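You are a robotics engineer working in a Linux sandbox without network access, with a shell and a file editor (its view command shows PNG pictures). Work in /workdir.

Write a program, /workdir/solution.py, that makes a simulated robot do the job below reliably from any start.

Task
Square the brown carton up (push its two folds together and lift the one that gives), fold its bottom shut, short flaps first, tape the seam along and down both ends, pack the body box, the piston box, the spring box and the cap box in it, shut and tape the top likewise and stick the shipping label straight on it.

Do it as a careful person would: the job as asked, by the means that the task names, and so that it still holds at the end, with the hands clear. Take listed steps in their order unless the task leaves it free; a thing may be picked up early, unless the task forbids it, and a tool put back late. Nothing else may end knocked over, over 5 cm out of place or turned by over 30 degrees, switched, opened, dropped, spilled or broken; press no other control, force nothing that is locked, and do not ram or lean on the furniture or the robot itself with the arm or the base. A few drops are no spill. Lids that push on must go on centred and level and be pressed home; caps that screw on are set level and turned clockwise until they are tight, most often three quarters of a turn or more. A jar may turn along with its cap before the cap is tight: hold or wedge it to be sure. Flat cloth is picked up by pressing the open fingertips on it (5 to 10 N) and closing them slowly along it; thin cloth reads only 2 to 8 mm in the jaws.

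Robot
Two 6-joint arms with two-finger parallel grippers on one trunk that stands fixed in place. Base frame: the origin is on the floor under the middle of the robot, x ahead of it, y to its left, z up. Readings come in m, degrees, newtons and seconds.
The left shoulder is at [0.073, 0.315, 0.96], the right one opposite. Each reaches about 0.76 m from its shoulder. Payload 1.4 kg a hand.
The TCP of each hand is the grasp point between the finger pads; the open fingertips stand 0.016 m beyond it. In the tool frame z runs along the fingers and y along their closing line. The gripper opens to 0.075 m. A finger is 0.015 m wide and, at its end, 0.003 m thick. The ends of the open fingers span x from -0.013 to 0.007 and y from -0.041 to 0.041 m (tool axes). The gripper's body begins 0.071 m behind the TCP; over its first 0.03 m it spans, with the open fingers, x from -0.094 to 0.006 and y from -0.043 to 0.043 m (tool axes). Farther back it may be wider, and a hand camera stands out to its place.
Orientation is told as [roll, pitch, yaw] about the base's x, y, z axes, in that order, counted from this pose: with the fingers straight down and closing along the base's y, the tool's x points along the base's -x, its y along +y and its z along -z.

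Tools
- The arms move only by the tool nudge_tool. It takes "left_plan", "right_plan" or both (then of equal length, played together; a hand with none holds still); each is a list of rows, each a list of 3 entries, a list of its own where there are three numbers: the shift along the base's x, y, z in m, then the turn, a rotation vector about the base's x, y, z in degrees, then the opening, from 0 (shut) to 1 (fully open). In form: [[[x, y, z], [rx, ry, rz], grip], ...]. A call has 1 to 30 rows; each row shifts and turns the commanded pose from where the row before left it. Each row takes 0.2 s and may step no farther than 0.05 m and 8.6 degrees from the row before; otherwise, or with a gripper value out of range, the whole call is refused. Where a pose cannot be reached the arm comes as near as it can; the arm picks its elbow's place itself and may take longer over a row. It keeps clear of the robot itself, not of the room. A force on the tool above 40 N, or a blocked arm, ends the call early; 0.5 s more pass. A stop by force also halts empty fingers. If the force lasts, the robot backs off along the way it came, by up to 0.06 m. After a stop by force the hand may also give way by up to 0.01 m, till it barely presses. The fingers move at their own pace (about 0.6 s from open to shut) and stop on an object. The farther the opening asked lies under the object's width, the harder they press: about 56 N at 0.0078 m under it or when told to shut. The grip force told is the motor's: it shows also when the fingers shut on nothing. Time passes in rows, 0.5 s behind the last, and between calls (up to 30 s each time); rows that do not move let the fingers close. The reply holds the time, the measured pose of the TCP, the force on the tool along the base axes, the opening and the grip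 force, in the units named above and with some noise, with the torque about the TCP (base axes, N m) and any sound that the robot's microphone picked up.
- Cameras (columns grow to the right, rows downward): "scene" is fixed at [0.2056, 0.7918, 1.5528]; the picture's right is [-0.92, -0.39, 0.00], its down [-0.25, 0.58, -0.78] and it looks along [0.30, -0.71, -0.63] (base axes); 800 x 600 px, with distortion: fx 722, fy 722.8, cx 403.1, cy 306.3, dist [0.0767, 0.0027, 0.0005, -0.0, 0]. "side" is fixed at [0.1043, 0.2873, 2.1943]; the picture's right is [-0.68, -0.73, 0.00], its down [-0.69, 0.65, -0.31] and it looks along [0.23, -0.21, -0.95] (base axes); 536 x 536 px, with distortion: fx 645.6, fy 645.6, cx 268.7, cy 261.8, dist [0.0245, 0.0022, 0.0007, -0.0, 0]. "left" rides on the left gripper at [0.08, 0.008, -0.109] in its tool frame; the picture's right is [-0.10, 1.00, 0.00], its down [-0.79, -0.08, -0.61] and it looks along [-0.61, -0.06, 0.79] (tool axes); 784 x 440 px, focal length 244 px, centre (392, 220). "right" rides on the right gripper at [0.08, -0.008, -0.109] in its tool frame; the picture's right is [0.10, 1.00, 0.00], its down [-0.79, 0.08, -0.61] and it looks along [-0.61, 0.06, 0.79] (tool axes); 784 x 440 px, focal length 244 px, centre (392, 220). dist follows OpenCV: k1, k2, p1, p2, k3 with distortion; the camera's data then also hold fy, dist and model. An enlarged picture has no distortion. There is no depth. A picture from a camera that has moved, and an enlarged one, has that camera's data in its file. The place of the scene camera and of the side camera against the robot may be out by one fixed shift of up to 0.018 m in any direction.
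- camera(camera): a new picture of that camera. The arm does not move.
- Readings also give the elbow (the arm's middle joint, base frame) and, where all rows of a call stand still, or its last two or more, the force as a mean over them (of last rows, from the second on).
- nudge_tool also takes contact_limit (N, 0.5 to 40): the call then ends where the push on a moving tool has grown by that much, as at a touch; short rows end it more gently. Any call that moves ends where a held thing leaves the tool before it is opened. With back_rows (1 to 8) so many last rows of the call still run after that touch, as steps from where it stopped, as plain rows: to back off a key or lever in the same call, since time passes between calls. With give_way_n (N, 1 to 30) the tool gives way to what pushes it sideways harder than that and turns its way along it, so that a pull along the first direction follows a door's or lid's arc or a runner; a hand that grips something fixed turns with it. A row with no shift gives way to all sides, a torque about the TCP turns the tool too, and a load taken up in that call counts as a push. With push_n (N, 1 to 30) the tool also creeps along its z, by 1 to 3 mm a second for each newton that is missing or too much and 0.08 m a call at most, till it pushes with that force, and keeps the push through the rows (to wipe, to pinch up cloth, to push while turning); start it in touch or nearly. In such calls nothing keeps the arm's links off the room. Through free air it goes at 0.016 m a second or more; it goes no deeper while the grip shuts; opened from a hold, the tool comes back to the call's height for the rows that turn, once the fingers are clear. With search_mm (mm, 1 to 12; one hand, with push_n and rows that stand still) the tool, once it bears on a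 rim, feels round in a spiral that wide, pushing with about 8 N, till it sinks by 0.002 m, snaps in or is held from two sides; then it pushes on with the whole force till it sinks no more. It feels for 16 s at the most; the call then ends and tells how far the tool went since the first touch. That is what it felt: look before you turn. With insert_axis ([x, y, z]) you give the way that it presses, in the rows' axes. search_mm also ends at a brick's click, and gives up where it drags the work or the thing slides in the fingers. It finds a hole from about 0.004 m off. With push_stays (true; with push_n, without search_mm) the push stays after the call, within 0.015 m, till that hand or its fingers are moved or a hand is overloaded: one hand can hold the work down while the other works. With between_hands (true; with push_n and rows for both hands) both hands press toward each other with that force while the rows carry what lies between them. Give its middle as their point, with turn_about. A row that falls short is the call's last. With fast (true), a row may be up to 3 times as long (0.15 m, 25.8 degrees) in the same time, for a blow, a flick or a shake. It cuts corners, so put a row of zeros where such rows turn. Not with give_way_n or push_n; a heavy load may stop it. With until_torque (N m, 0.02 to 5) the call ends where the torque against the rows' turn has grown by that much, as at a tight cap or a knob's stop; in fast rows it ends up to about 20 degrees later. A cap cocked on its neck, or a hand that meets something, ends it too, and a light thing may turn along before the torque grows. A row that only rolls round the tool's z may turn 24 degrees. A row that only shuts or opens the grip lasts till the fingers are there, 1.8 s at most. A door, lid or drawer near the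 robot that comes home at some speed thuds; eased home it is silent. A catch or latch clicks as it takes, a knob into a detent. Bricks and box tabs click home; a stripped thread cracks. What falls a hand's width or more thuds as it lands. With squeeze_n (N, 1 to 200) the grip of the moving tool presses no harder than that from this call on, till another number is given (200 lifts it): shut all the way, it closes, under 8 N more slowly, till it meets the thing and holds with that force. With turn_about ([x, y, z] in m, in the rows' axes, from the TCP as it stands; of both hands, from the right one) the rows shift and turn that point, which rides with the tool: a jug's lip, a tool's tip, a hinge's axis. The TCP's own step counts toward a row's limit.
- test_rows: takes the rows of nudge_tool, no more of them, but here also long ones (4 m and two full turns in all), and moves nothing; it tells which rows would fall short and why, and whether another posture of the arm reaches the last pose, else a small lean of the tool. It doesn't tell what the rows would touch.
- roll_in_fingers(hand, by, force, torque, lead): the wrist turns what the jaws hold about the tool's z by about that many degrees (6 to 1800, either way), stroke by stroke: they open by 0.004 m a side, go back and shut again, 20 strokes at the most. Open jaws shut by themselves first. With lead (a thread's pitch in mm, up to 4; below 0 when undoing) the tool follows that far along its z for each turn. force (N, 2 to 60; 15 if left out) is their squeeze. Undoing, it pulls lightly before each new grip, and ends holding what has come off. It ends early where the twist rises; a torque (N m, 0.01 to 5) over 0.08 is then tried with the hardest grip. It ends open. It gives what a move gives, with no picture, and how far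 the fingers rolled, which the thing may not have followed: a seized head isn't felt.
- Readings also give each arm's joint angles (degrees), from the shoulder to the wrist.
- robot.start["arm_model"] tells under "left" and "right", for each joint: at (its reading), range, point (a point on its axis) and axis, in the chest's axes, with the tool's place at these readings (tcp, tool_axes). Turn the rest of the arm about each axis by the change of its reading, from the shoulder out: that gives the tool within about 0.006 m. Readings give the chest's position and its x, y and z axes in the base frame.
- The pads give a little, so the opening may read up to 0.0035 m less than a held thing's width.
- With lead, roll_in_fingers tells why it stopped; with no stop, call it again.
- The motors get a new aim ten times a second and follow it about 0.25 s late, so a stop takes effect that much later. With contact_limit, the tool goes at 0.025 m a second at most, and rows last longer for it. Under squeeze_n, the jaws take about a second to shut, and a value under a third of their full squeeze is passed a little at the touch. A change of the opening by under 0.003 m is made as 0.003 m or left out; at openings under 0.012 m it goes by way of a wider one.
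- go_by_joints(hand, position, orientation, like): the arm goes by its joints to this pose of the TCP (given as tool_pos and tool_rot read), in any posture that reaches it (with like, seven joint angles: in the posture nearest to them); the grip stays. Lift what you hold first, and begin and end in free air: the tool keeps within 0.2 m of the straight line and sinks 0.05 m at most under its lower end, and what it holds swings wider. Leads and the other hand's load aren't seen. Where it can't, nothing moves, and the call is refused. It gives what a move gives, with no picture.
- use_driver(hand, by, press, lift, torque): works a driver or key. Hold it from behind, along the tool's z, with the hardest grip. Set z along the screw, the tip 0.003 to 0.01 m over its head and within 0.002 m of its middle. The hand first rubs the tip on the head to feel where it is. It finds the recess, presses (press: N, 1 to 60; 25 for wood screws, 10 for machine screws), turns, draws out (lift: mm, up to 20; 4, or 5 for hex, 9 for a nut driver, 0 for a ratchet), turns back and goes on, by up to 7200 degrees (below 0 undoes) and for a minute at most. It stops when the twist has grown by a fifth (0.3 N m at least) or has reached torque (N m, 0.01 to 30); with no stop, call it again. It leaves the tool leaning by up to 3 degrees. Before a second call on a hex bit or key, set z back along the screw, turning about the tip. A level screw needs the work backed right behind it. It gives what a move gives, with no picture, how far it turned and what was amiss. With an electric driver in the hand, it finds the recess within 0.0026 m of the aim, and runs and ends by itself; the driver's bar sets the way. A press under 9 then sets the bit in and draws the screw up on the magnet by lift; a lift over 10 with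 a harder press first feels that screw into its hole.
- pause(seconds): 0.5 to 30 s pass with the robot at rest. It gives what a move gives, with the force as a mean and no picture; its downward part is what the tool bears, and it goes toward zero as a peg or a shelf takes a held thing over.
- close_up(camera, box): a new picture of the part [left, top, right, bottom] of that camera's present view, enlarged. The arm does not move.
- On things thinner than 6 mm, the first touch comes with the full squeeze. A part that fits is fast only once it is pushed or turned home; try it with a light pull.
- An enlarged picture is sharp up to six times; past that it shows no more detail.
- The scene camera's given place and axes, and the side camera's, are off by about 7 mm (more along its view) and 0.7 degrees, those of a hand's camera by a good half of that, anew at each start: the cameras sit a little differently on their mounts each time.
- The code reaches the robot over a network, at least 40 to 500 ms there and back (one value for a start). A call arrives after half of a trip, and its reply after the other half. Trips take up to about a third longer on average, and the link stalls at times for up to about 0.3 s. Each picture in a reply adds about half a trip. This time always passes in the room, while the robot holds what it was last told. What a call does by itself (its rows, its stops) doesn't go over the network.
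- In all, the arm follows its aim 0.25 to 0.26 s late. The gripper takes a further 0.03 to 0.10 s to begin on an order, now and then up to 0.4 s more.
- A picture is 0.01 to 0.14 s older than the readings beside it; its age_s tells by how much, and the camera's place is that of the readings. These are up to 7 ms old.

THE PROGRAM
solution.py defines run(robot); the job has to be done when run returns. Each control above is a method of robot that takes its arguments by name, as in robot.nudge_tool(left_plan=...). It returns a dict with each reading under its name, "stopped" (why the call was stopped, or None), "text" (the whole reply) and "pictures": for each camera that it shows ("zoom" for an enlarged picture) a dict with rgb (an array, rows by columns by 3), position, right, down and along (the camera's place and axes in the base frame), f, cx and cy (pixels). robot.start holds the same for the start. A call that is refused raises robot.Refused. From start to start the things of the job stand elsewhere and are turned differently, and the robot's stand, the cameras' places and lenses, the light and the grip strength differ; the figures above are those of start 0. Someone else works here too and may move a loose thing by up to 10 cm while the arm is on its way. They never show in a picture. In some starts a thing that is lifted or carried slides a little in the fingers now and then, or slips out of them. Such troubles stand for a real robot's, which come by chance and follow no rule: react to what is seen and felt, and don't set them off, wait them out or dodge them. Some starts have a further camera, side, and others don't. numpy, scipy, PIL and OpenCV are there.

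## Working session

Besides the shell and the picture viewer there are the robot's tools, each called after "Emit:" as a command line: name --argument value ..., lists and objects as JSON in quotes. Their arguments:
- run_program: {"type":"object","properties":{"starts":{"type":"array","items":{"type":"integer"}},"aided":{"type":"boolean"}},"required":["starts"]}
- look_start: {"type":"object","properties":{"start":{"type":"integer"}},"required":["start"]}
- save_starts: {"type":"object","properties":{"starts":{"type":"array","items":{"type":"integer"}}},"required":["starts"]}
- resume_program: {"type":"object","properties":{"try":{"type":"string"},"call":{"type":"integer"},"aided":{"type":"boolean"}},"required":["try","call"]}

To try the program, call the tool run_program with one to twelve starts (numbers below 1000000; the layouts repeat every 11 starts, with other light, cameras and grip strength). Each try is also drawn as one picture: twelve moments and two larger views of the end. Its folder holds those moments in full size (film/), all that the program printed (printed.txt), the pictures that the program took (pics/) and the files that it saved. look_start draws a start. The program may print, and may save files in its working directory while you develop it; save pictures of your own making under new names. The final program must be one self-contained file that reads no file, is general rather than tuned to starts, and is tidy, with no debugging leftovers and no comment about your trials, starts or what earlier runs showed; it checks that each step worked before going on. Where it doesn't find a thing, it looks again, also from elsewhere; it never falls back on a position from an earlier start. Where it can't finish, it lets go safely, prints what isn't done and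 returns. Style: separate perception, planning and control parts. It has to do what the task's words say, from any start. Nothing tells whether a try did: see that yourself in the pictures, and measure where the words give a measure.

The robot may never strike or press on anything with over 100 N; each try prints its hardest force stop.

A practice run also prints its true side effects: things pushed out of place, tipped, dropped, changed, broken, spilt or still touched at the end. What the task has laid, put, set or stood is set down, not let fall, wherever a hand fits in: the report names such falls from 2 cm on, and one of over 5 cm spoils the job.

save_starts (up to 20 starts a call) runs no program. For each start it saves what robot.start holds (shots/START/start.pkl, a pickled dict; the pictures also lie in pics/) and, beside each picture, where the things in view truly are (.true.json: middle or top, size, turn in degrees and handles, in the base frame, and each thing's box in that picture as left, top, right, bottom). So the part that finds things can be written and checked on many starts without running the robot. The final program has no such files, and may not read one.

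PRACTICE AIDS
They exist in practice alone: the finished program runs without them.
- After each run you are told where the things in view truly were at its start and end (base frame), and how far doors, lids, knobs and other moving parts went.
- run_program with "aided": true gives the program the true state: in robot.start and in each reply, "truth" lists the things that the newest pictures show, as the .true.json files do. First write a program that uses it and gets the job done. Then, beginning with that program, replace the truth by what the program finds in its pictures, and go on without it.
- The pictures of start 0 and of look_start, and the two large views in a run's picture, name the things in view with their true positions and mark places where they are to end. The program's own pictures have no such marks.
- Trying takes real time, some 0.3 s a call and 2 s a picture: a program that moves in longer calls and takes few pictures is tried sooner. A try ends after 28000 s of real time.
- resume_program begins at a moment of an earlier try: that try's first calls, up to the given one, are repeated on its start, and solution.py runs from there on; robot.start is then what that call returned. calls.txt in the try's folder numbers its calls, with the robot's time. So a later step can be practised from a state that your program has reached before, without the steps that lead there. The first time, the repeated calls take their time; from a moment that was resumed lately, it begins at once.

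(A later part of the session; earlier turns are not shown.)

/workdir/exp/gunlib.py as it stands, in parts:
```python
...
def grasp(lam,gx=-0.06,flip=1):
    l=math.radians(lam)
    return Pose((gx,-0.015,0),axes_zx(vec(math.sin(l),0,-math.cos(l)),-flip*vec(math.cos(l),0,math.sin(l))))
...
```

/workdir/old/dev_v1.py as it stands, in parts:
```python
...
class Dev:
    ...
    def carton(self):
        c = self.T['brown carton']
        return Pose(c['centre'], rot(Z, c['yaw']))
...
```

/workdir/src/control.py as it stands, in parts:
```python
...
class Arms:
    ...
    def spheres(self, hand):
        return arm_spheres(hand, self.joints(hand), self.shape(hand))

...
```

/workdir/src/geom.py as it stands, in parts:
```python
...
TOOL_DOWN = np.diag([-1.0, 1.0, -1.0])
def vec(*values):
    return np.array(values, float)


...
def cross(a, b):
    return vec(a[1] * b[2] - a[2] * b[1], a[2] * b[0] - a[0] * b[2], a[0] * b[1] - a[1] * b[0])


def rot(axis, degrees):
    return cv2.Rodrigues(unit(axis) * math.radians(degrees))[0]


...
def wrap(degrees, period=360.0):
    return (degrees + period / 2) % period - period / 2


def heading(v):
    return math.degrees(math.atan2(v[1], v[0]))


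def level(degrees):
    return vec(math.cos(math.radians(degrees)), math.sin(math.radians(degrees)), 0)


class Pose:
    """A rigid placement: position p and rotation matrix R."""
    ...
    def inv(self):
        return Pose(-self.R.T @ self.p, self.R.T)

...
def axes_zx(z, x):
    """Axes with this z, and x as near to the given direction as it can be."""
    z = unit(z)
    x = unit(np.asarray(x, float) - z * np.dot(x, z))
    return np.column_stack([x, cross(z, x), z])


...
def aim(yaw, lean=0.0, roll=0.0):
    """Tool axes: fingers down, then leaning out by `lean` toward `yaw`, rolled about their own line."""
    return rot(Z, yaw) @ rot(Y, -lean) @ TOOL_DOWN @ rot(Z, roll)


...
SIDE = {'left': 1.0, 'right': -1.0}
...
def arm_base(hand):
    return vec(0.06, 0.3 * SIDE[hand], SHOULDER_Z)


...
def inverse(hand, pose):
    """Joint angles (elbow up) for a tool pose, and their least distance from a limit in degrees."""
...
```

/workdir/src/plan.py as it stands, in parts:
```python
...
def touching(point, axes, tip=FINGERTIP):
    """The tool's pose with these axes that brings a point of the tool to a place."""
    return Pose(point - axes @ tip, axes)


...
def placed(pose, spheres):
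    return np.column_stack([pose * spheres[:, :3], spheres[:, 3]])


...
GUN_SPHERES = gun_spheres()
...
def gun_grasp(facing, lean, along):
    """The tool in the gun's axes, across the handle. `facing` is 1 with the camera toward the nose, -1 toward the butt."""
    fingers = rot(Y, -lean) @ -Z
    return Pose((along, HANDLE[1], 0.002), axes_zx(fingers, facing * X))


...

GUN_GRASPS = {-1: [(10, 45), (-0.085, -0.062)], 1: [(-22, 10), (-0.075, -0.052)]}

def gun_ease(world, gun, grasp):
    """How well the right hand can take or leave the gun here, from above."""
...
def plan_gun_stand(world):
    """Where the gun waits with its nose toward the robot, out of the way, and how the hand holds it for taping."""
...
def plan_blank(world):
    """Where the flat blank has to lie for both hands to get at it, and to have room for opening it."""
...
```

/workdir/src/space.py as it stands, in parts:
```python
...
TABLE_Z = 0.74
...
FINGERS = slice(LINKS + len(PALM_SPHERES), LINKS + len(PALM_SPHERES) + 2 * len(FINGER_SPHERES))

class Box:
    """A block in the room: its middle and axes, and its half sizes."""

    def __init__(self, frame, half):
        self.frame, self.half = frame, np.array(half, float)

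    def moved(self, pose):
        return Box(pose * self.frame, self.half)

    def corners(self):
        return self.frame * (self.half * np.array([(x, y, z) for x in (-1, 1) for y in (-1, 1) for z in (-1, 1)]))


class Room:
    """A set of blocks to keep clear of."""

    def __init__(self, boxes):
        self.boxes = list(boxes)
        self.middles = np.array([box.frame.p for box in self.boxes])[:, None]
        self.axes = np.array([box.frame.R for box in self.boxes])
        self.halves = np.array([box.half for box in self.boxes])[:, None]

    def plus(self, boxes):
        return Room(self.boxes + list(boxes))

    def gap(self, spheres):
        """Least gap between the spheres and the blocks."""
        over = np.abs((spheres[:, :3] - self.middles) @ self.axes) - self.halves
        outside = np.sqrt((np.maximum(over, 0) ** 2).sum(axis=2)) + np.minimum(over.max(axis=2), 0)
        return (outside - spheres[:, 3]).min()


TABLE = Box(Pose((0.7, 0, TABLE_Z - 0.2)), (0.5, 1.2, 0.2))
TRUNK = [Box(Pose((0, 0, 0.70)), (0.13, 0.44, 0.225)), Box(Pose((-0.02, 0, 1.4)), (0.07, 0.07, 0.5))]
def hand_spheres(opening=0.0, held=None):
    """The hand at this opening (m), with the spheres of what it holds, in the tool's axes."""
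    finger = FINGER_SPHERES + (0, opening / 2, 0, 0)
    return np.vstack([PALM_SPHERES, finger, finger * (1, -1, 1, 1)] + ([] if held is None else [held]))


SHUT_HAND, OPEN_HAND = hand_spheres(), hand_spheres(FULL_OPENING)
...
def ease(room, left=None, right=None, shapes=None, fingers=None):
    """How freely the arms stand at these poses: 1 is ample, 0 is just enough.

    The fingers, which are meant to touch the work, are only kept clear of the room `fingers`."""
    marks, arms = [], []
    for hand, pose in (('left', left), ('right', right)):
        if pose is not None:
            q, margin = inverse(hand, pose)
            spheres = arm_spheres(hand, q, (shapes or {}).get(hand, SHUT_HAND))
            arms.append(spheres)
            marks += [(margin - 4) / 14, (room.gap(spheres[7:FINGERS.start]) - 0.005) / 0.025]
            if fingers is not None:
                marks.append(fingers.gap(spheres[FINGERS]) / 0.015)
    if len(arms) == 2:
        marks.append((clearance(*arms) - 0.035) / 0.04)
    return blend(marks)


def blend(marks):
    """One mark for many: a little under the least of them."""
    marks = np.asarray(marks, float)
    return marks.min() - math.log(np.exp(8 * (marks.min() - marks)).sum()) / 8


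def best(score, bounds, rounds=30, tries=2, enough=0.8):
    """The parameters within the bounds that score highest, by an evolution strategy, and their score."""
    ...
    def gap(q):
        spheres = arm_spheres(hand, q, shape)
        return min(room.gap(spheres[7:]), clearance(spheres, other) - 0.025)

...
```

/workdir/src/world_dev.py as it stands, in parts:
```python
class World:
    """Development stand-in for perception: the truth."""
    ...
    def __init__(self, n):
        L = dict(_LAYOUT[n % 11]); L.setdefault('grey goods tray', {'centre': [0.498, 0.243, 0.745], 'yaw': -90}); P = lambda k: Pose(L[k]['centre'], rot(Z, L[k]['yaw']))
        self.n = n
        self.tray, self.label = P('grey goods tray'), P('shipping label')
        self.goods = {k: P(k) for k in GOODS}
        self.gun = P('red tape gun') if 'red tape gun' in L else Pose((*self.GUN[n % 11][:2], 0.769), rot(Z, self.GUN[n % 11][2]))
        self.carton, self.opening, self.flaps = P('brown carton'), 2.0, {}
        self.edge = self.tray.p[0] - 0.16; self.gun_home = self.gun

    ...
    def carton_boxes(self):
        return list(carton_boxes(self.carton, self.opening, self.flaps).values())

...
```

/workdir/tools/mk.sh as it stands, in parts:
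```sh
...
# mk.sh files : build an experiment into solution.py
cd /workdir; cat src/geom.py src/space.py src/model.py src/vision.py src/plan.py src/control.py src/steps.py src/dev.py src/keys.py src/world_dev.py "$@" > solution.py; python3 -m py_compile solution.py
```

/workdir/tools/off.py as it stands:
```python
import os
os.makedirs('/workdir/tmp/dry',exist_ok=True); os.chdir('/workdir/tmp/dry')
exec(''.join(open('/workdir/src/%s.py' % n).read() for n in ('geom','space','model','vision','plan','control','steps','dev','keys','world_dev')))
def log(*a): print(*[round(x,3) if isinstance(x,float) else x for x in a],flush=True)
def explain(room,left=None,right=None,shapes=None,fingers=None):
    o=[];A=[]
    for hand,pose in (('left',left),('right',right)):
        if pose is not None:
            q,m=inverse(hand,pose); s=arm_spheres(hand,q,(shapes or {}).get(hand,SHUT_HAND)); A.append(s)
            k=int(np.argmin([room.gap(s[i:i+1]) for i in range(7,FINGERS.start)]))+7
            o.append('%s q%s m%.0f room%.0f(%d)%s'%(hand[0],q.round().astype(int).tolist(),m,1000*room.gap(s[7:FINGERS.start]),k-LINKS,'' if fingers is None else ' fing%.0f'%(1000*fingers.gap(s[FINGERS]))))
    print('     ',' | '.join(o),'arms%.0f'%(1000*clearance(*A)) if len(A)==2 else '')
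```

```bash
cd /workdir; python3 - <<'EOF'
s=open('src/world_dev.py').read()
s=s.replace("L.setdefault('grey goods tray', {'centre': [0.498, 0.243, 0.745], 'yaw': -90});","L.setdefault('grey goods tray', {'centre': np.mean([L[k]['centre'] for k in GOODS], 0) - (0, 0, 0.017), 'yaw': -90});")
open('src/world_dev.py','w').write(s)
s=open('src/space.py').read()
s=s.replace('''(room.gap(spheres[7:FINGERS.start]) - 0.005) / 0.025]
''','''(room.gap(spheres[7:FINGERS.start]) - 0.005) / 0.025,
                      (room.gap(spheres[KNUCKLES]) + 0.006) / 0.01]
            if len(spheres) > FINGERS.stop and fingers is not None:
                marks.append((fingers.gap(spheres[FINGERS.stop:]) - 0.005) / 0.02)
''')
s=s.replace('''

class Box:''','''
KNUCKLES = FINGERS.start + np.array([2, 3, 6, 7])


class Box:''',1).replace('\n\nKNUCKLES','\nKNUCKLES')
open('src/space.py','w').write(s)
EOF
cat >> src/plan.py <<'EOF'


BODY_MIDDLE = vec(0, 0, (CARD + WIDTH) / 2)
BALL, BALL_RADIUS = vec(-0.003, 0, 0.011), 0.005
NATURAL = [(-15, 80), (-55, 55), (-110, 110)]


def natural(hand, point, lean, swing, roll):
    """Tool axes at a place: leaning out along the arm, swung to its left, and rolled."""
    return rot(Z, heading(point - arm_base(hand))) @ rot(Y, -lean) @ rot(X, swing) @ TOOL_DOWN @ rot(Z, roll)


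def standing_pose(x, y, seam, end):
    """The pose of the square carton with this end (bottom -1, top 1) up, its left wall toward the heading `seam`."""
    axes = axes_zx(cross(-level(seam), end * Z), -level(seam))
    return Pose((x, y, TABLE_Z + DEPTH / 2 + (CARD if end > 0 else FLAP)), axes) * Pose(-BODY_MIDDLE)


def rim_of(carton):
    """Axes in the middle of the standing carton's upper rim, x along the seam toward the left wall, z up; and which end is up."""
    end = 1 if carton.R[2, 1] > 0 else -1
    return Pose(carton * (BODY_MIDDLE + end * DEPTH / 2 * Y), axes_zx(end * carton.R[:, 1], -carton.R[:, 0])), end


def flap_face(rim, outward, fold, radius, along):
    """A point on the outside of the upper flap that lies this way from the rim's middle, and the way into the flap there."""
    short = abs(outward[0]) > 0.5
    hinge = outward * (LENGTH if short else WIDTH) / 2 - SHORT_INSET * short * Z + along * (Y if short else X)
    angle = math.radians(fold)
    normal = math.cos(angle) * outward + math.sin(angle) * Z
    return rim * (hinge + radius * (math.cos(angle) * Z - math.sin(angle) * outward) + CARD * normal), -rim.R @ normal


def upper_flap(carton, outward):
    """The name of the upper flap that lies this way from the rim's middle."""
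    rim, end = rim_of(carton)
    way = carton.R.T @ rim.R @ outward
    return ('right' if way[0] > 0.5 else 'left' if way[0] < -0.5 else 'back' if way[2] > 0 else 'front'), end


def rooms_with(world, states):
    """The room with the carton in it, for each of these changes to the upper flaps."""
    base = Room([TABLE] + world.clutter())
    return [base.plus(carton_boxes(world.carton, 90, {**world.flaps, **{upper_flap(world.carton, way): fold for way, fold in state}}).values())
            for state in states]


class ShortFolding:
    """Each hand pushes one short flap in with its shut fingertips; the pushes cancel."""

    BOUNDS = [(-0.03, 0.03)] + 2 * ([(-0.015, 0.015)] + 2 * NATURAL)
    WAYS = {'left': X, 'right': -X}
    RADIUS, LAST = 0.058, 145.0

    def __init__(self, world, *values):
        self.rim = rim_of(world.carton)[0]
        self.values = {'left': values[1:8], 'right': values[8:15]}
        self.along = values[0]

    def hand(self, hand, fold, off=0.0):
        """The hand so far off the flap at this fold, and the way into the flap."""
        along, *turns = self.values[hand]
        point, inward = flap_face(self.rim, self.WAYS[hand], fold, self.RADIUS, self.along + along)
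        share = min(max(fold, 0.0) / self.LAST, 1.0)
        axes = natural(hand, point, *((1 - share) * np.array(turns[:3]) + share * np.array(turns[3:])))
        return touching(point - (BALL_RADIUS + off) * inward, axes, BALL), inward

    @classmethod
    def plan(cls, world, last):
        folds = (0, 50, 100, last)
        rooms = rooms_with(world, [[(way, fold) for way in cls.WAYS.values()] for fold in folds])

        def score(*values):
            plan = cls(world, *values)
            twist = sum(np.abs(np.subtract(own[1:4], own[4:])).sum() for own in plan.values.values())
            return blend([ease(room, *(plan.hand(hand, fold)[0] for hand in SIDE)) for fold, room in zip(folds, rooms)] + [1.2]) - 0.002 * twist

        values, mark = best(score, cls.BOUNDS, enough=0.3)
        log('   plan short', values.round(2), mark)  #DEV
        return cls(world, *values), mark


SEAM_OPENING = 0.045
SEAM_HAND = hand_spheres(SEAM_OPENING)


class LongFolding:
    """Each hand pushes one long flap in. The left hand is open across the seam, and ends with a finger on each flap."""

    BOUNDS = [(0.0, 0.075), (15, 65), (-60, 60), (-0.05, 0.02)] + 2 * NATURAL
    WAYS = {'left': -Y, 'right': Y}

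    def __init__(self, world, *values):
        self.rim = rim_of(world.carton)[0]
        self.place, self.lean, _, self.along, *self.turns = values

    def holding(self, tilt=0.0):
        """The left hand's axes, with the finger on its own flap lower than the other by this tilt, and that finger's tip."""
        axes = self.rim.R @ rot(X, tilt) @ aim(180, self.lean)
        return axes, BALL + (0, SEAM_OPENING / 2, 0)

    def hand(self, hand, fold, off=0.0, tilt=28.0):
        if hand == 'left':
            point, inward = flap_face(self.rim, -Y, fold, (WIDTH - SEAM_OPENING) / 2, self.place)
            axes, tip = self.holding(tilt)
            return touching(point - (BALL_RADIUS + off) * inward, axes, tip), inward
        point, inward = flap_face(self.rim, Y, fold, 0.052, self.along)
        share = max(fold, 0.0) / 90
        axes = natural(hand, point, *((1 - share) * np.array(self.turns[:3]) + share * np.array(self.turns[3:])))
        return touching(point - (BALL_RADIUS + off) * inward, axes, BALL), inward

    @classmethod
    def plan(cls, world):
        folds = (0, 45, 90, 90)
        rooms = rooms_with(world, [[(X, 90), (-X, 90), (Y, fold), (-Y, fold)] for fold in folds])

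        def score(*values):
            plan = cls(world, *values)
            marks = [ease(room, plan.hand('left', fold, 0, tilt)[0], plan.hand('right', fold)[0], {'left': SEAM_HAND})
                     for fold, tilt, room in zip(folds, (28, 28, 28, 0), rooms)]
            return blend(marks + [1.2]) - 0.002 * np.abs(np.subtract(values[4:7], values[7:])).sum() - 5 * abs(plan.place - plan.along)

        values, mark = best(score, cls.BOUNDS, enough=0.3)
        log('   plan long', values.round(2), mark)  #DEV
        return cls(world, *values), mark


ROLLER_RADIUS, TAPE_DROP = 0.011, 0.042


def taping_gun(rim, place, height, tilt):
    """The gun with its roller over the seam's line. At no tilt its nose points down; with more, the handle leads."""
    axes = rim.R @ np.column_stack([-Z, -X, Y]) @ rot(Z, tilt)
    return touching(rim * vec(place, 0, height), axes, ROLLER)


class Taping:
    """The roller goes up the far end, along the seam and down the near end, while the left hand holds the carton."""

    END = LENGTH / 2 + CARD + ROLLER_RADIUS
    TOP = CARD + ROLLER_RADIUS
    BOUNDS = [(0, 14), (0, 40), (54, 70), (-0.07, 0.09)] + NATURAL

    def __init__(self, world, grasp, first_tilt, middle_tilt, last_tilt, place, *turns):
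        self.rim, self.grasp = rim_of(world.carton)[0], grasp
        self.tilts = first_tilt, middle_tilt, last_tilt
        point = self.rim * vec(place, -WIDTH / 2 + 0.012, CARD + BALL_RADIUS)
        self.steady = touching(point, natural('left', point, *turns), BALL)

    def tilt(self, place):
        return np.interp(place, (-self.END, -0.04, self.END - 0.02), self.tilts)

    def hand(self, place, height, tilt=None):
        return taping_gun(self.rim, place, height, self.tilt(place) if tilt is None else tilt) * self.grasp

    @classmethod
    def plan(cls, world, grasp, seam_hold):
        room = rooms_with(world, [[(way, 90) for way in (X, -X, Y, -Y)]])[0]
        clutter = Room(world.clutter(gun=False) + [TABLE])
        gun = hand_spheres(0.022, placed(grasp.inv(), GUN_SPHERES))

        def score(*values):
            plan = cls(world, grasp, *values)
            early = [plan.hand(-cls.END - 0.015, -TAPE_DROP), plan.hand(-0.06, cls.TOP)]
            late = [plan.hand(place, cls.TOP) for place in (-0.06, 0.02, cls.END)] + [plan.hand(cls.END, -TAPE_DROP, tilt) for tilt in (None, 25)]
            marks = [ease(room, seam_hold, hand, {'left': SEAM_HAND, 'right': gun}, None) for hand in early]
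            marks += [ease(room, right=early[0], shapes={'right': gun}, fingers=clutter)]
            return blend(marks + [ease(room, plan.steady, hand, {'right': gun}, None) for hand in late] + [1.2])

        values, mark = best(score, cls.BOUNDS, enough=0.3)
        log('   plan tape', values.round(2), mark)  #DEV
        return cls(world, grasp, *values), mark
EOF
cat > tmp/p2.py <<'EOF'
exec(open('/workdir/tools/off.py').read())
def log(*a): pass
w=World(7); w.gun,g=plan_gun_stand(w); w.opening=90
w.clutter=lambda gun=True: TRUNK
end=int(sys.argv[1])
for c in [(0.40,-0.08),(0.40,0.08),(0.47,0.0),(0.50,0.12),(0.54,0.03)]:
    for psi in (105,120,135,150,165):
        w.carton=standing_pose(*c,psi,end); w.flaps={(k,-1):90 for k in ('left','right','front','back')} if end>0 else {}
        t=time.time(); S,a=ShortFolding.plan(w,145 if end<0 else 130); L,b=LongFolding.plan(w); P,d=Taping.plan(w,g,L.hand('left',90,0,0)[0])
        print(end,c,psi,'short %.1f long %.1f tape %.1f'%(a,b,d),'t%.0f'%(time.time()-t),flush=True)
EOF
time (python3 tmp/p2.py -1 > tmp/o1 & python3 tmp/p2.py 1 > tmp/o2; wait); paste tmp/o1 tmp/o2
```

```text
-1 (0.4, -0.08) 105 short -0.3 long 0.5 tape -0.5 t11	1 (0.4, -0.08) 105 short 0.5 long 0.5 tape -1.3 t6
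-1 (0.4, -0.08) 120 short 0.1 long 0.5 tape -0.5 t10	1 (0.4, -0.08) 120 short 0.4 long 0.5 tape -1.7 t6
-1 (0.4, -0.08) 135 short 0.1 long 0.6 tape -0.6 t8	1 (0.4, -0.08) 135 short 0.3 long 0.6 tape -1.6 t5
-1 (0.4, -0.08) 150 short 0.0 long 0.6 tape -0.3 t9	1 (0.4, -0.08) 150 short 0.3 long 0.6 tape -2.5 t8
-1 (0.4, -0.08) 165 short -0.2 long 0.5 tape -0.8 t8	1 (0.4, -0.08) 165 short 0.2 long 0.6 tape -5.6 t8
-1 (0.4, 0.08) 105 short -0.1 long 0.4 tape -1.5 t12	1 (0.4, 0.08) 105 short 0.5 long 0.5 tape -1.4 t12
-1 (0.4, 0.08) 120 short 0.1 long 0.5 tape -1.1 t11	1 (0.4, 0.08) 120 short 0.5 long 0.5 tape -1.7 t6
-1 (0.4, 0.08) 135 short 0.1 long 0.5 tape -1.0 t10	1 (0.4, 0.08) 135 short 0.3 long 0.5 tape -1.6 t6
-1 (0.4, 0.08) 150 short -0.1 long 0.6 tape -1.0 t8	1 (0.4, 0.08) 150 short 0.3 long 0.6 tape -1.6 t8
-1 (0.4, 0.08) 165 short -0.4 long 0.5 tape -0.5 t8	1 (0.4, 0.08) 165 short 0.1 long 0.5 tape -1.6 t9
-1 (0.47, 0.0) 105 short 0.1 long 0.5 tape -0.9 t10	1 (0.47, 0.0) 105 short 0.5 long 0.5 tape -0.8 t8
-1 (0.47, 0.0) 120 short 0.1 long 0.5 tape -0.5 t11	1 (0.47, 0.0) 120 short 0.4 long 0.5 tape -0.6 t7
-1 (0.47, 0.0) 135 short -0.0 long 0.5 tape -0.2 t10	1 (0.47, 0.0) 135 short 0.3 long 0.6 tape -1.3 t8
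-1 (0.47, 0.0) 150 short -0.5 long 0.6 tape 0.2 t9	1 (0.47, 0.0) 150 short 0.2 long 0.6 tape -1.5 t8
-1 (0.47, 0.0) 165 short -0.4 long 0.6 tape -0.0 t9	1 (0.47, 0.0) 165 short 0.1 long 0.6 tape -2.2 t8
-1 (0.5, 0.12) 105 short -0.5 long -1.2 tape -8.0 t10	1 (0.5, 0.12) 105 short 0.4 long -0.0 tape -7.1 t8
-1 (0.5, 0.12) 120 short -0.4 long 0.5 tape -1.0 t11	1 (0.5, 0.12) 120 short 0.3 long 0.5 tape -0.8 t8
-1 (0.5, 0.12) 135 short -0.4 long 0.6 tape -0.6 t11	1 (0.5, 0.12) 135 short -0.2 long 0.6 tape -0.5 t10
-1 (0.5, 0.12) 150 short -0.5 long 0.5 tape -0.3 t11	1 (0.5, 0.12) 150 short -0.3 long 0.6 tape -0.6 t9
-1 (0.5, 0.12) 165 short -0.5 long 0.6 tape 0.2 t9	1 (0.5, 0.12) 165 short -0.5 long 0.6 tape -0.6 t8
-1 (0.54, 0.03) 105 short -0.3 long -2.9 tape -1.4 t13	1 (0.54, 0.03) 105 short 0.4 long -0.2 tape -1.1 t10
-1 (0.54, 0.03) 120 short -0.1 long 0.5 tape -0.6 t10	1 (0.54, 0.03) 120 short 0.3 long 0.6 tape -0.3 t11
-1 (0.54, 0.03) 135 short -0.5 long 0.6 tape -0.1 t10	1 (0.54, 0.03) 135 short -0.1 long 0.6 tape 0.0 t10
-1 (0.54, 0.03) 150 short -0.5 long 0.6 tape 0.2 t9	1 (0.54, 0.03) 150 short -0.3 long 0.6 tape -0.5 t8
-1 (0.54, 0.03) 165 short -1.1 long 0.5 tape 0.1 t9	1 (0.54, 0.03) 165 short -0.4 long 0.6 tape -1.4 t8
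real	4m6.359s
user	7m27.039s
sys	0m0.116s
```

```bash
cd /workdir; cat > tmp/p3.py <<'EOF'
exec(open('/workdir/tools/off.py').read())
w=World(7); w.gun,g=plan_gun_stand(w); w.opening=90
w.clutter=lambda gun=True: TRUNK
for end,c,psi in [(-1,(0.47,0.0),135),(1,(0.47,0.0),135),(1,(0.47,0.0),150)]:
    w.carton=standing_pose(*c,psi,end); w.flaps={(k,-1):90 for k in ('left','right','front','back')} if end>0 else {}
    print(end,c,psi)
    if end<0:
        S,a=ShortFolding.plan(w,145)
        for f in (0,50,100,145): explain(rooms_with(w,[[(X,f),(-X,f)]])[0],S.hand('left',f)[0],S.hand('right',f)[0])
    L,b=LongFolding.plan(w); H=L.hand('left',90,0,0)[0]; P,d=Taping.plan(w,g,H)
    room = rooms_with(w, [[(way, 90) for way in (X, -X, Y, -Y)]])[0]; gun = hand_spheres(0.022, placed(g.inv(), GUN_SPHERES))
    for h in (P.hand(-P.END - 0.015, -TAPE_DROP), P.hand(-0.06, P.TOP)): explain(room,H,h,{'left':SEAM_HAND,'right':gun})
    for h in [P.hand(place, P.TOP) for place in (-0.06, 0.02, P.END)] + [P.hand(P.END, -TAPE_DROP, tilt) for tilt in (None, 25)]: explain(room,P.steady,h,{'right':gun})
EOF
python3 tmp/p3.py
```

```text
   plan stand [  0.366  -0.339 181.052 -15.996  -0.065] 0.85 1.064 [ 0.079 -0.046]
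-1 (0.47, 0.0) 135
   plan short [ -0.02   0.01  45.56  -4.31   8.6   33.95   0.91   5.6   -0.    43.64  51.88 -31.87  24.66  34.46 -51.06] -0.008
      l q[30, -4, 120, 19, 85, -10] m55 room58(1) | r q[11, 55, 39, 59, 30, -53] m18 room34(0) arms217
      l q[33, 9, 107, 22, 87, -8] m66 room43(0) | r q[17, 50, 49, 57, 37, -56] m28 room25(0) arms106
      l q[34, 19, 103, 20, 90, -6] m68 room23(0) | r q[21, 49, 57, 52, 45, -58] m35 room19(0) arms46
      l q[34, 21, 109, 16, 92, -5] m66 room16(1) | r q[22, 54, 55, 52, 53, -60] m33 room13(5) arms62
   plan long [ 0.07 44.68 21.21 -0.03 61.47 29.38 -7.59 41.06 33.1  -6.94] 0.546
   plan tape [ 11.18   1.75  65.82   0.09  53.8  -38.96  -9.93] -0.184
      l q[32, 8, 117, 11, 81, -9] m58 room61(0) | r q[12, 22, 119, -70, 56, -1] m18 room42(8) arms162
      l q[32, 8, 117, 11, 81, -9] m58 room61(0) | r q[19, 10, 119, -57, 64, 4] m31 room74(8) arms112
      l q[8, 19, 114, 6, 37, -8] m35 room57(0) | r q[19, 10, 119, -57, 64, 4] m31 room74(8) arms135
      l q[8, 19, 114, 6, 37, -8] m35 room57(0) | r q[47, 3, 129, -56, 84, -29] m32 room78(8) arms63
      l q[8, 19, 114, 6, 37, -8] m35 room57(0) | r q[78, 24, 121, -62, 108, -69] m26 room14(-6) arms32
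      l q[8, 19, 114, 6, 37, -8] m35 room57(0) | r q[78, 34, 123, -74, 108, -69] m14 room9(-3) arms34
      l q[8, 19, 114, 6, 37, -8] m35 room57(0) | r q[61, 13, 132, -70, 99, -28] m18 room27(8) arms34
1 (0.47, 0.0) 135
   plan long [ 0.07 40.31 15.49 -0.03 56.14 28.64  5.15 38.36 30.64  5.3 ] 0.566
   plan tape [  0.    34.66  54.     0.09  55.33 -51.84  -4.88] -1.349
      l q[32, 18, 121, 2, 82, -10] m54 room64(0) | r q[8, 38, 116, -84, 54, 12] m4 room53(8) arms192
      l q[32, 18, 121, 2, 82, -10] m54 room64(0) | r q[31, 15, 134, -75, 69, -21] m13 room79(8) arms68
      l q[5, 35, 110, 6, 24, -25] m22 room54(8) | r q[31, 15, 134, -75, 69, -21] m13 room79(8) arms138
      l q[5, 35, 110, 6, 24, -25] m22 room54(8) | r q[54, 18, 137, -77, 88, -44] m11 room73(8) arms65
      l q[5, 35, 110, 6, 24, -25] m22 room54(8) | r q[74, 29, 127, -75, 106, -58] m13 room24(-3) arms33
      l q[5, 35, 110, 6, 24, -25] m22 room54(8) | r q[74, 40, 127, -87, 106, -58] m1 room-29(-3) arms48
      l q[5, 35, 110, 6, 24, -25] m22 room54(8) | r q[61, 27, 136, -87, 99, -28] m1 room27(8) arms34
1 (0.47, 0.0) 150
   plan long [  0.07  45.53  15.54  -0.03  44.36  43.55 -25.37  38.63  44.81 -25.15] 0.552
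   plan tape [  1.18   5.78  54.     0.06  34.63 -55.   -24.59] -1.543
      l q[39, 16, 127, -8, 97, 7] m48 room61(0) | r q[8, 48, 97, -80, 40, 18] m8 room51(8) arms194
      l q[39, 16, 127, -8, 97, 7] m48 room61(0) | r q[16, 28, 115, -76, 46, 11] m12 room74(8) arms113
      l q[9, 51, 79, 47, 28, -12] m26 room60(0) | r q[16, 28, 115, -76, 46, 11] m12 room74(8) arms108
      l q[9, 51, 79, 47, 28, -12] m26 room60(0) | r q[36, 12, 139, -78, 60, -19] m10 room79(8) arms42
      l q[9, 51, 79, 47, 28, -12] m26 room60(0) | r q[71, 17, 147, -84, 88, -55] m4 room23(-3) arms53
      l q[9, 51, 79, 47, 28, -12] m26 room60(0) | r q[71, 33, 147, -100, 88, -55] m-12 room-33(-3) arms64
      l q[9, 51, 79, 47, 28, -12] m26 room60(0) | r q[54, 21, 148, -93, 77, -22] m-5 room27(8) arms56
```

```bash
cd /workdir; cat > tmp/p2.py <<'EOF'
exec(open('/workdir/tools/off.py').read())
def log(*a): pass
end=int(sys.argv[1])
if end<0:
  for n in range(11):
    w=World(n); st,g=plan_gun_stand(w); print(n,[round(gun_ease(w,st,gun_grasp(1,l,-0.06)),1) for l in (-10,0,5,10,15,20)],inverse('right',st*gun_grasp(1,10,-0.06))[0].round())
w=World(7); w.opening=90; w.gun=Pose((5,5,5))
w.clutter=lambda gun=True: TRUNK
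_best=best
def best(s,b,**k): return _best(s,b,18,1)
for lam in (2,12):
  g=gun_grasp(1,lam,-0.06)
  for c in [(0.42,-0.08),(0.42,0.08),(0.48,-0.05),(0.48,0.08),(0.54,-0.05),(0.54,0.1)]:
    o=[]
    for psi in (105,120,135,150,165):
        w.carton=standing_pose(*c,psi,end); w.flaps={(k,-1):90 for k in ('left','right','front','back')} if end>0 else {}
        P,d=Taping.plan(w,g,LongFolding(w,0.07,45,0,0).hand('left',90,0,0)[0]); o.append('%4.1f'%d)
    print(end,lam,c,*o,flush=True)
EOF
time (python3 tmp/p2.py -1 > tmp/o1 & python3 tmp/p2.py 1 > tmp/o2; wait); cat tmp/o1 tmp/o2
```

```text
0 [np.float64(1.1), np.float64(-0.1), np.float64(-2.8), np.float64(-4.9), np.float64(-7.1), np.float64(-9.2)] [10. 86. 14. 90. 89.  8.]
1 [np.float64(1.2), np.float64(1.2), np.float64(1.2), np.float64(0.9), np.float64(0.4), np.float64(-0.3)] [-2. 56. 73. 61. 91. -3.]
2 [np.float64(1.1), np.float64(1.0), np.float64(1.0), np.float64(0.8), np.float64(0.6), np.float64(0.5)] [ 8. 43. 99. 48. 88. 12.]
3 [np.float64(1.0), np.float64(1.0), np.float64(1.0), np.float64(0.9), np.float64(0.4), np.float64(-0.2)] [16. 56. 73. 61. 88. 14.]
4 [np.float64(1.1), np.float64(1.1), np.float64(1.1), np.float64(1.0), np.float64(0.5), np.float64(-0.1)] [ 5. 55. 76. 60. 89.  3.]
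5 [np.float64(1.1), np.float64(1.0), np.float64(0.7), np.float64(0.2), np.float64(-0.7), np.float64(-2.3)] [ 9. 67. 52. 71. 86. 24.]
6 [np.float64(1.1), np.float64(1.1), np.float64(1.1), np.float64(1.1), np.float64(1.0), np.float64(0.6)] [18. 47. 91. 52. 87. 17.]
7 [np.float64(1.1), np.float64(0.8), np.float64(0.5), np.float64(0.2), np.float64(-0.2), np.float64(-0.5)] [-3. 53. 80. 58. 91. -4.]
8 [np.float64(1.3), np.float64(1.2), np.float64(0.8), np.float64(0.0), np.float64(-1.2), np.float64(-3.0)] [ 7. 68. 49. 73. 89.  5.]
9 [np.float64(1.2), np.float64(0.2), np.float64(-2.5), np.float64(-4.6), np.float64(-6.8), np.float64(-8.9)] [-2. 86. 14. 90. 90. -3.]
10 [np.float64(1.3), np.float64(0.9), np.float64(0.1), np.float64(-2.0), np.float64(-3.9), np.float64(-5.9)] [19. 86. 14. 90. 87. 17.]
-1 2 (0.42, -0.08) -1.0 -0.5 -0.8 -1.0 -0.3
-1 2 (0.42, 0.08) -6.6 -1.7 -1.1 -1.3 -0.9
-1 2 (0.48, -0.05) -1.0 -0.4 -0.1  0.2  0.2
-1 2 (0.48, 0.08) -8.3 -1.4 -0.8 -0.2  0.2
-1 2 (0.54, -0.05) -1.2 -0.7 -0.1  0.2  0.2
-1 2 (0.54, 0.1) -12.9 -2.8 -0.6 -0.1 -1.0
-1 12 (0.42, -0.08) -1.3 -0.6 -1.1 -1.6 -0.5
-1 12 (0.42, 0.08) -12.0 -2.1 -1.3 -1.6 -1.5
-1 12 (0.48, -0.05) -1.2 -0.7 -0.2  0.2  0.2
-1 12 (0.48, 0.08) -13.2 -2.9 -1.0 -0.3  0.1
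-1 12 (0.54, -0.05) -1.8 -0.9 -0.1  0.2  0.2
-1 12 (0.54, 0.1) -17.8 -6.6 -1.1 -0.2 -3.3
1 2 (0.42, -0.08) -0.7 -0.2 -0.8 -1.0 -0.9
1 2 (0.42, 0.08) -4.9 -1.7 -1.2 -1.3 -0.9
1 2 (0.48, -0.05) -0.7 -0.4  0.0 -0.0 -0.3
1 2 (0.48, 0.08) -6.5 -1.3 -0.6 -0.2  0.0
1 2 (0.54, -0.05) -0.8 -0.2 -0.1  0.2 -0.1
1 2 (0.54, 0.1) -11.2 -1.3 -0.4  0.0  0.2
1 12 (0.42, -0.08) -1.0 -0.3 -1.1 -1.6 -0.6
1 12 (0.42, 0.08) -9.6 -2.2 -1.3 -1.6 -1.5
1 12 (0.48, -0.05) -0.8 -0.3  0.1  0.1  0.0
1 12 (0.48, 0.08) -10.9 -1.5 -0.7 -0.3  0.1
1 12 (0.54, -0.05) -1.1 -0.4  0.0  0.2  0.2
1 12 (0.54, 0.1) -15.5 -4.5 -0.6 -0.0 -0.0
real	1m6.808s
user	2m10.642s
sys	0m0.060s
```

```bash
cd /workdir; python3 - <<'EOF'
s=open('src/space.py').read()
s=s.replace('''    def __init__(self, boxes):
        self.boxes = list(boxes)
        self.middles = np.array([box.frame.p for box in self.boxes])[:, None]
        self.axes = np.array([box.frame.R for box in self.boxes])
        self.halves = np.array([box.half for box in self.boxes])[:, None]

    def plus(self, boxes):
        return Room(self.boxes + list(boxes))
''','''    def __init__(self, boxes, base=None):
        parts = [np.array(part) for part in zip(*[([box.frame.p], box.frame.R, [box.half]) for box in boxes])]
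        if base is not None:
            parts = [np.concatenate(pair) for pair in zip(parts, (base.middles, base.axes, base.halves))]
        self.middles, self.axes, self.halves = parts

    def plus(self, boxes):
        return Room(boxes, self)
''')
open('src/space.py','w').write(s)
s=open('src/plan.py').read()
s=s.replace("1: [(-22, 10), (-0.075, -0.052)]","1: [(-3, 6), (-0.072, -0.056)]")
s=s.replace('''class ShortFolding:''','''def body_box(world):
    """The block round the square carton with its flaps, in axes at the middle of its body."""
    low, high = (DEPTH / 2 + (CARD if world.flaps.get(('front', end), 0) > 70 else FLAP) for end in (-1, 1))
    return Box(Pose((0, (high - low) / 2, 0)), (LENGTH / 2 + CARD, (high + low) / 2, WIDTH / 2 + CARD))


class Carrying:
    """The carton is pinched between the hands by its end walls. The left hand's two open fingers turn it over;
    the right hand's shut fingertips are the pivot."""

    BOUNDS = [(-180, 180), (-42, 42), (-0.1, 0.1), (-0.14, 0.12), (0.0, 0.13), (-40, 40)] + 2 * NATURAL
    CLEAR = 0.03

    def __init__(self, start, goal, roll, grip_roll, grip_lean, x, y, z, yaw, *turns):
        self.ends = [pose * BODY_MIDDLE for pose in (start, goal)]
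        self.yaw = heading(start.R[:, 0])
        self.turn = wrap(heading(goal.R[:, 0]) - self.yaw)
        self.roll = math.degrees(math.atan2(start.R[2, 1], start.R[2, 2])), roll
        self.grip = rot(X, grip_roll) @ axes_zx(X, Z) @ rot(Y, grip_lean)
        self.bulge, self.swerve, self.turns = vec(x, y, z), yaw, np.array(turns)

    def body(self, share, lift=CLEAR):
        arch, rolled = math.sin(math.pi * share), share * share * (3 - 2 * share)
        place = self.ends[0] + share * (self.ends[1] - self.ends[0]) + arch * self.bulge + lift * Z
        return Pose(place, rot(Z, self.yaw + share * self.turn + arch * self.swerve) @ rot(X, self.roll[0] + rolled * self.roll[1]))

    def hands(self, share, lift=CLEAR, off=0.0):
        """Both hands, so far off the walls, and the way from the left one to the right."""
        body, reach = self.body(share, lift), LENGTH / 2 + CARD + BALL_RADIUS + off
        pivot = body * (reach * X)
        axes = natural('right', pivot, *((1 - share) * self.turns[:3] + share * self.turns[3:]))
        return body * touching(-reach * X, self.grip, BALL), touching(pivot, axes, BALL), body.R[:, 0]

    @classmethod
    def plan(cls, world, goal, rolls):
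        clutter, room, box = Room(world.clutter()), Room([TABLE] + world.clutter()), body_box(world)
        corners = np.column_stack([np.vstack([box.corners(), (box.corners() + box.corners()[::-1] * (1, -1, -1)) / 2]), np.zeros(16)])
        shapes = {'left': OPEN_HAND}

        def mark(plan):
            marks = [ease(room.plus([box.moved(plan.body(share, 0))]), *plan.hands(share, 0, off)[:2], shapes, clutter)
                     for share, off in ((0, 0.006), (1, 0.006))]
            for share in (0.17, 0.33, 0.5, 0.67, 0.83):
                body = plan.body(share)
                marks += [ease(room.plus([box.moved(body)]), *plan.hands(share)[:2], shapes), (room.gap(placed(body, corners)) - 0.008) / 0.015]
            return blend(marks + [1.2]) - np.abs(plan.bulge).sum() - 0.002 * (abs(plan.swerve) + np.abs(plan.turns[:3] - plan.turns[3:]).sum())

        options = [(roll, *best(lambda *values: mark(cls(world.carton, goal, roll, *values)), cls.BOUNDS, enough=0.0)) for roll in rolls]
        roll, values, top = max(options, key=lambda option: option[2])
        log('   plan carry', roll, values.round(2), top)  #DEV
        return cls(world.carton, goal, roll, *values), top


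def work_place(world):
    """Where the carton stands to be folded and taped: its middle and the heading of its seam."""
    return min(max(0.49, world.edge + 0.15), world.edge + 0.245), min(max(-0.03, world.gun.p[1] + 0.19), world.tray.p[1] - 0.24), 150


class ShortFolding:''')
open('src/plan.py','w').write(s)
EOF
cat > tmp/p4.py <<'EOF'
exec(open('/workdir/tools/off.py').read())
_log=log
for n in map(int,sys.argv[1:]):
    log=lambda *a:0
    w=World(n); w.gun,g=plan_gun_stand(w); w.carton=plan_blank(w); w.opening=90; log=_log
    P=work_place(w); print(n,np.round(P,3)); t=time.time()
    def show(c):
        room=Room([TABLE]+w.clutter())
        for s,l in ((0,0),(.5,.03),(1,0)): explain(room.plus([body_box(w).moved(c.body(s,l))]),*c.hands(s,l)[:2],{'left':OPEN_HAND},Room(w.clutter()))
    c,m=Carrying.plan(w,standing_pose(*P,-1),[-90]); show(c)
    w.carton=standing_pose(*P,-1); w.flaps={(k,-1):90 for k in ('left','right','front','back')}
    c,m=Carrying.plan(w,standing_pose(P[0]-0.03,P[1]+0.03,135,1),[180,-180]); show(c); print('t',time.time()-t)
EOF
time (python3 tmp/p4.py 0 2 > tmp/o1 & python3 tmp/p4.py 5 9 > tmp/o2; wait); cat tmp/o1 tmp/o2
```

```text
0 [  0.538  -0.03  150.   ]
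   plan carry -90 [-108.05   40.37    0.     -0.      0.03    1.51   69.47   48.37   71.73   67.68   49.8    74.69] -0.304
      l q[-5, 63, 83, -18, 19, -113] m5 room6(2) fing3 | r q[12, 71, 67, -17, 26, 58] m24 room34(5) fing117 arms221
      l q[14, 20, 114, -3, 64, -54] m61 room6(2) fing182 | r q[5, 63, 62, -2, 26, 59] m24 room17(8) fing124 arms221
      l q[30, 19, 125, -14, 79, 14] m50 room6(3) fing185 | r q[4, 71, 55, -1, 26, 60] m24 room14(0) fing85 arms164
   plan carry -180 [ 4.72 42.    0.    0.    0.02 -7.64 53.83 46.25 74.97 54.51 47.84 70.1 ] -0.99
      l q[58, 63, 112, -94, 160, -102] m-6 room15(3) fing139 | r q[4, 73, 42, 25, 32, 57] m21 room13(1) fing91 arms144
      l q[29, 13, 125, -5, 81, -14] m50 room15(3) fing195 | r q[4, 62, 61, 19, 31, 53] m29 room-8(8) fing99 arms201
      l q[6, 65, 112, -68, 9, 67] m7 room-14(5) fing79 | r q[5, 71, 64, 7, 30, 50] m28 room2(3) fing49 arms220
t 23.738240003585815
2 [  0.475  -0.03  150.   ]
   plan carry -90 [-124.44   34.64   -0.      0.      0.04   -6.1    68.33   52.46   76.68   66.96   53.03   74.26] 0.094
      l q[-1, 34, 147, -59, 37, -87] m28 room11(8) fing33 | r q[11, 58, 96, -21, 19, 53] m17 room38(5) fing109 arms221
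      l q[14, 1, 133, -2, 56, -40] m42 room17(2) fing182 | r q[5, 47, 91, -5, 20, 53] m18 room26(8) fing145 arms221
      l q[30, 13, 146, -39, 72, 30] m29 room17(2) fing169 | r q[4, 61, 76, -5, 21, 54] m19 room22(0) fing85 arms180
   plan carry -180 [ 2.57 41.27  0.   -0.01  0.04 -0.14 33.69 40.88 51.57 37.87 40.22 62.22] -1.262
      l q[67, 60, 121, -99, 168, -100] m-11 room-0(-5) fing166 | r q[7, 64, 47, 48, 42, 33] m25 room21(1) fing92 arms158
      l q[40, 1, 134, -3, 94, 0] m41 room16(3) fing169 | r q[7, 54, 59, 45, 42, 37] m38 room-15(8) fing126 arms181
      l q[7, 67, 127, -95, 11, 79] m-7 room-20(5) fing76 | r q[8, 58, 80, 19, 41, 41] m39 room21(8) fing90 arms214
t 20.908013105392456
5 [  0.49   -0.012 150.   ]
   plan carry -90 [-104.65   36.06   -0.01    0.      0.04   -1.24   53.4    52.08   52.13   53.36   52.65   51.48] -0.036
      l q[-11, 57, 103, -36, 16, -111] m7 room11(1) fing16 | r q[16, 76, 45, 25, 26, 29] m23 room39(2) fing149 arms220
      l q[10, 7, 133, -13, 59, -57] m42 room14(2) fing193 | r q[9, 63, 50, 35, 26, 28] m24 room45(8) fing156 arms220
      l q[34, 9, 141, -25, 85, 14] m34 room14(2) fing151 | r q[7, 68, 49, 29, 26, 28] m24 room21(0) fing107 arms191
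   plan carry -180 [ 1.33 42.   -0.    0.01  0.05 -8.9  34.24 37.19 33.63 26.28 31.22 32.39] -1.055
      l q[63, 57, 124, -95, 165, -94] m-7 room13(-5) fing99 | r q[10, 68, 36, 52, 46, 18] m14 room16(0) fing128 arms153
      l q[27, 0, 133, 1, 77, -14] m42 room16(3) fing190 | r q[12, 56, 48, 55, 50, 18] m26 room-13(8) fing158 arms212
      l q[4, 68, 122, -93, 7, 81] m-5 room5(5) fing112 | r q[14, 62, 60, 39, 54, 19] m38 room13(0) fing87 arms220
t 23.538365602493286
9 [  0.49  -0.03 150.  ]
   plan carry -90 [-159.95   35.77   -0.01    0.      0.04   -3.09   70.21   55.     66.88   71.17   51.48   69.05] 0.131
      l q[9, 46, 88, 22, 37, -85] m33 room13(8) fing53 | r q[0, 59, 94, -20, 17, 42] m15 room29(8) fing128 arms221
      l q[11, 28, 98, 27, 36, -28] m34 room17(3) fing128 | r q[0, 49, 89, -11, 19, 48] m17 room23(8) fing182 arms220
      l q[19, 35, 143, -73, 46, 62] m15 room17(3) fing74 | r q[4, 62, 76, -15, 22, 54] m20 room15(0) fing172 arms188
   plan carry -180 [ 5.54 36.76 -0.01  0.    0.02 -3.11 37.79 40.25 24.46 40.98 34.48 26.71] -1.65
      l q[64, 62, 122, -103, 161, -104] m-15 room8(-5) fing133 | r q[8, 63, 47, 43, 42, 8] m26 room11(0) fing181 arms169
      l q[38, 2, 143, -19, 91, -6] m32 room20(3) fing124 | r q[9, 49, 71, 31, 45, 10] m43 room0(8) fing211 arms208
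      l q[7, 64, 128, -90, 15, 73] m-2 room-25(2) fing-20 | r q[11, 53, 84, 11, 47, 12] m45 room7(0) fing176 arms219
t 20.971052169799805
real	0m53.281s
user	1m41.655s
sys	0m0.072s
```

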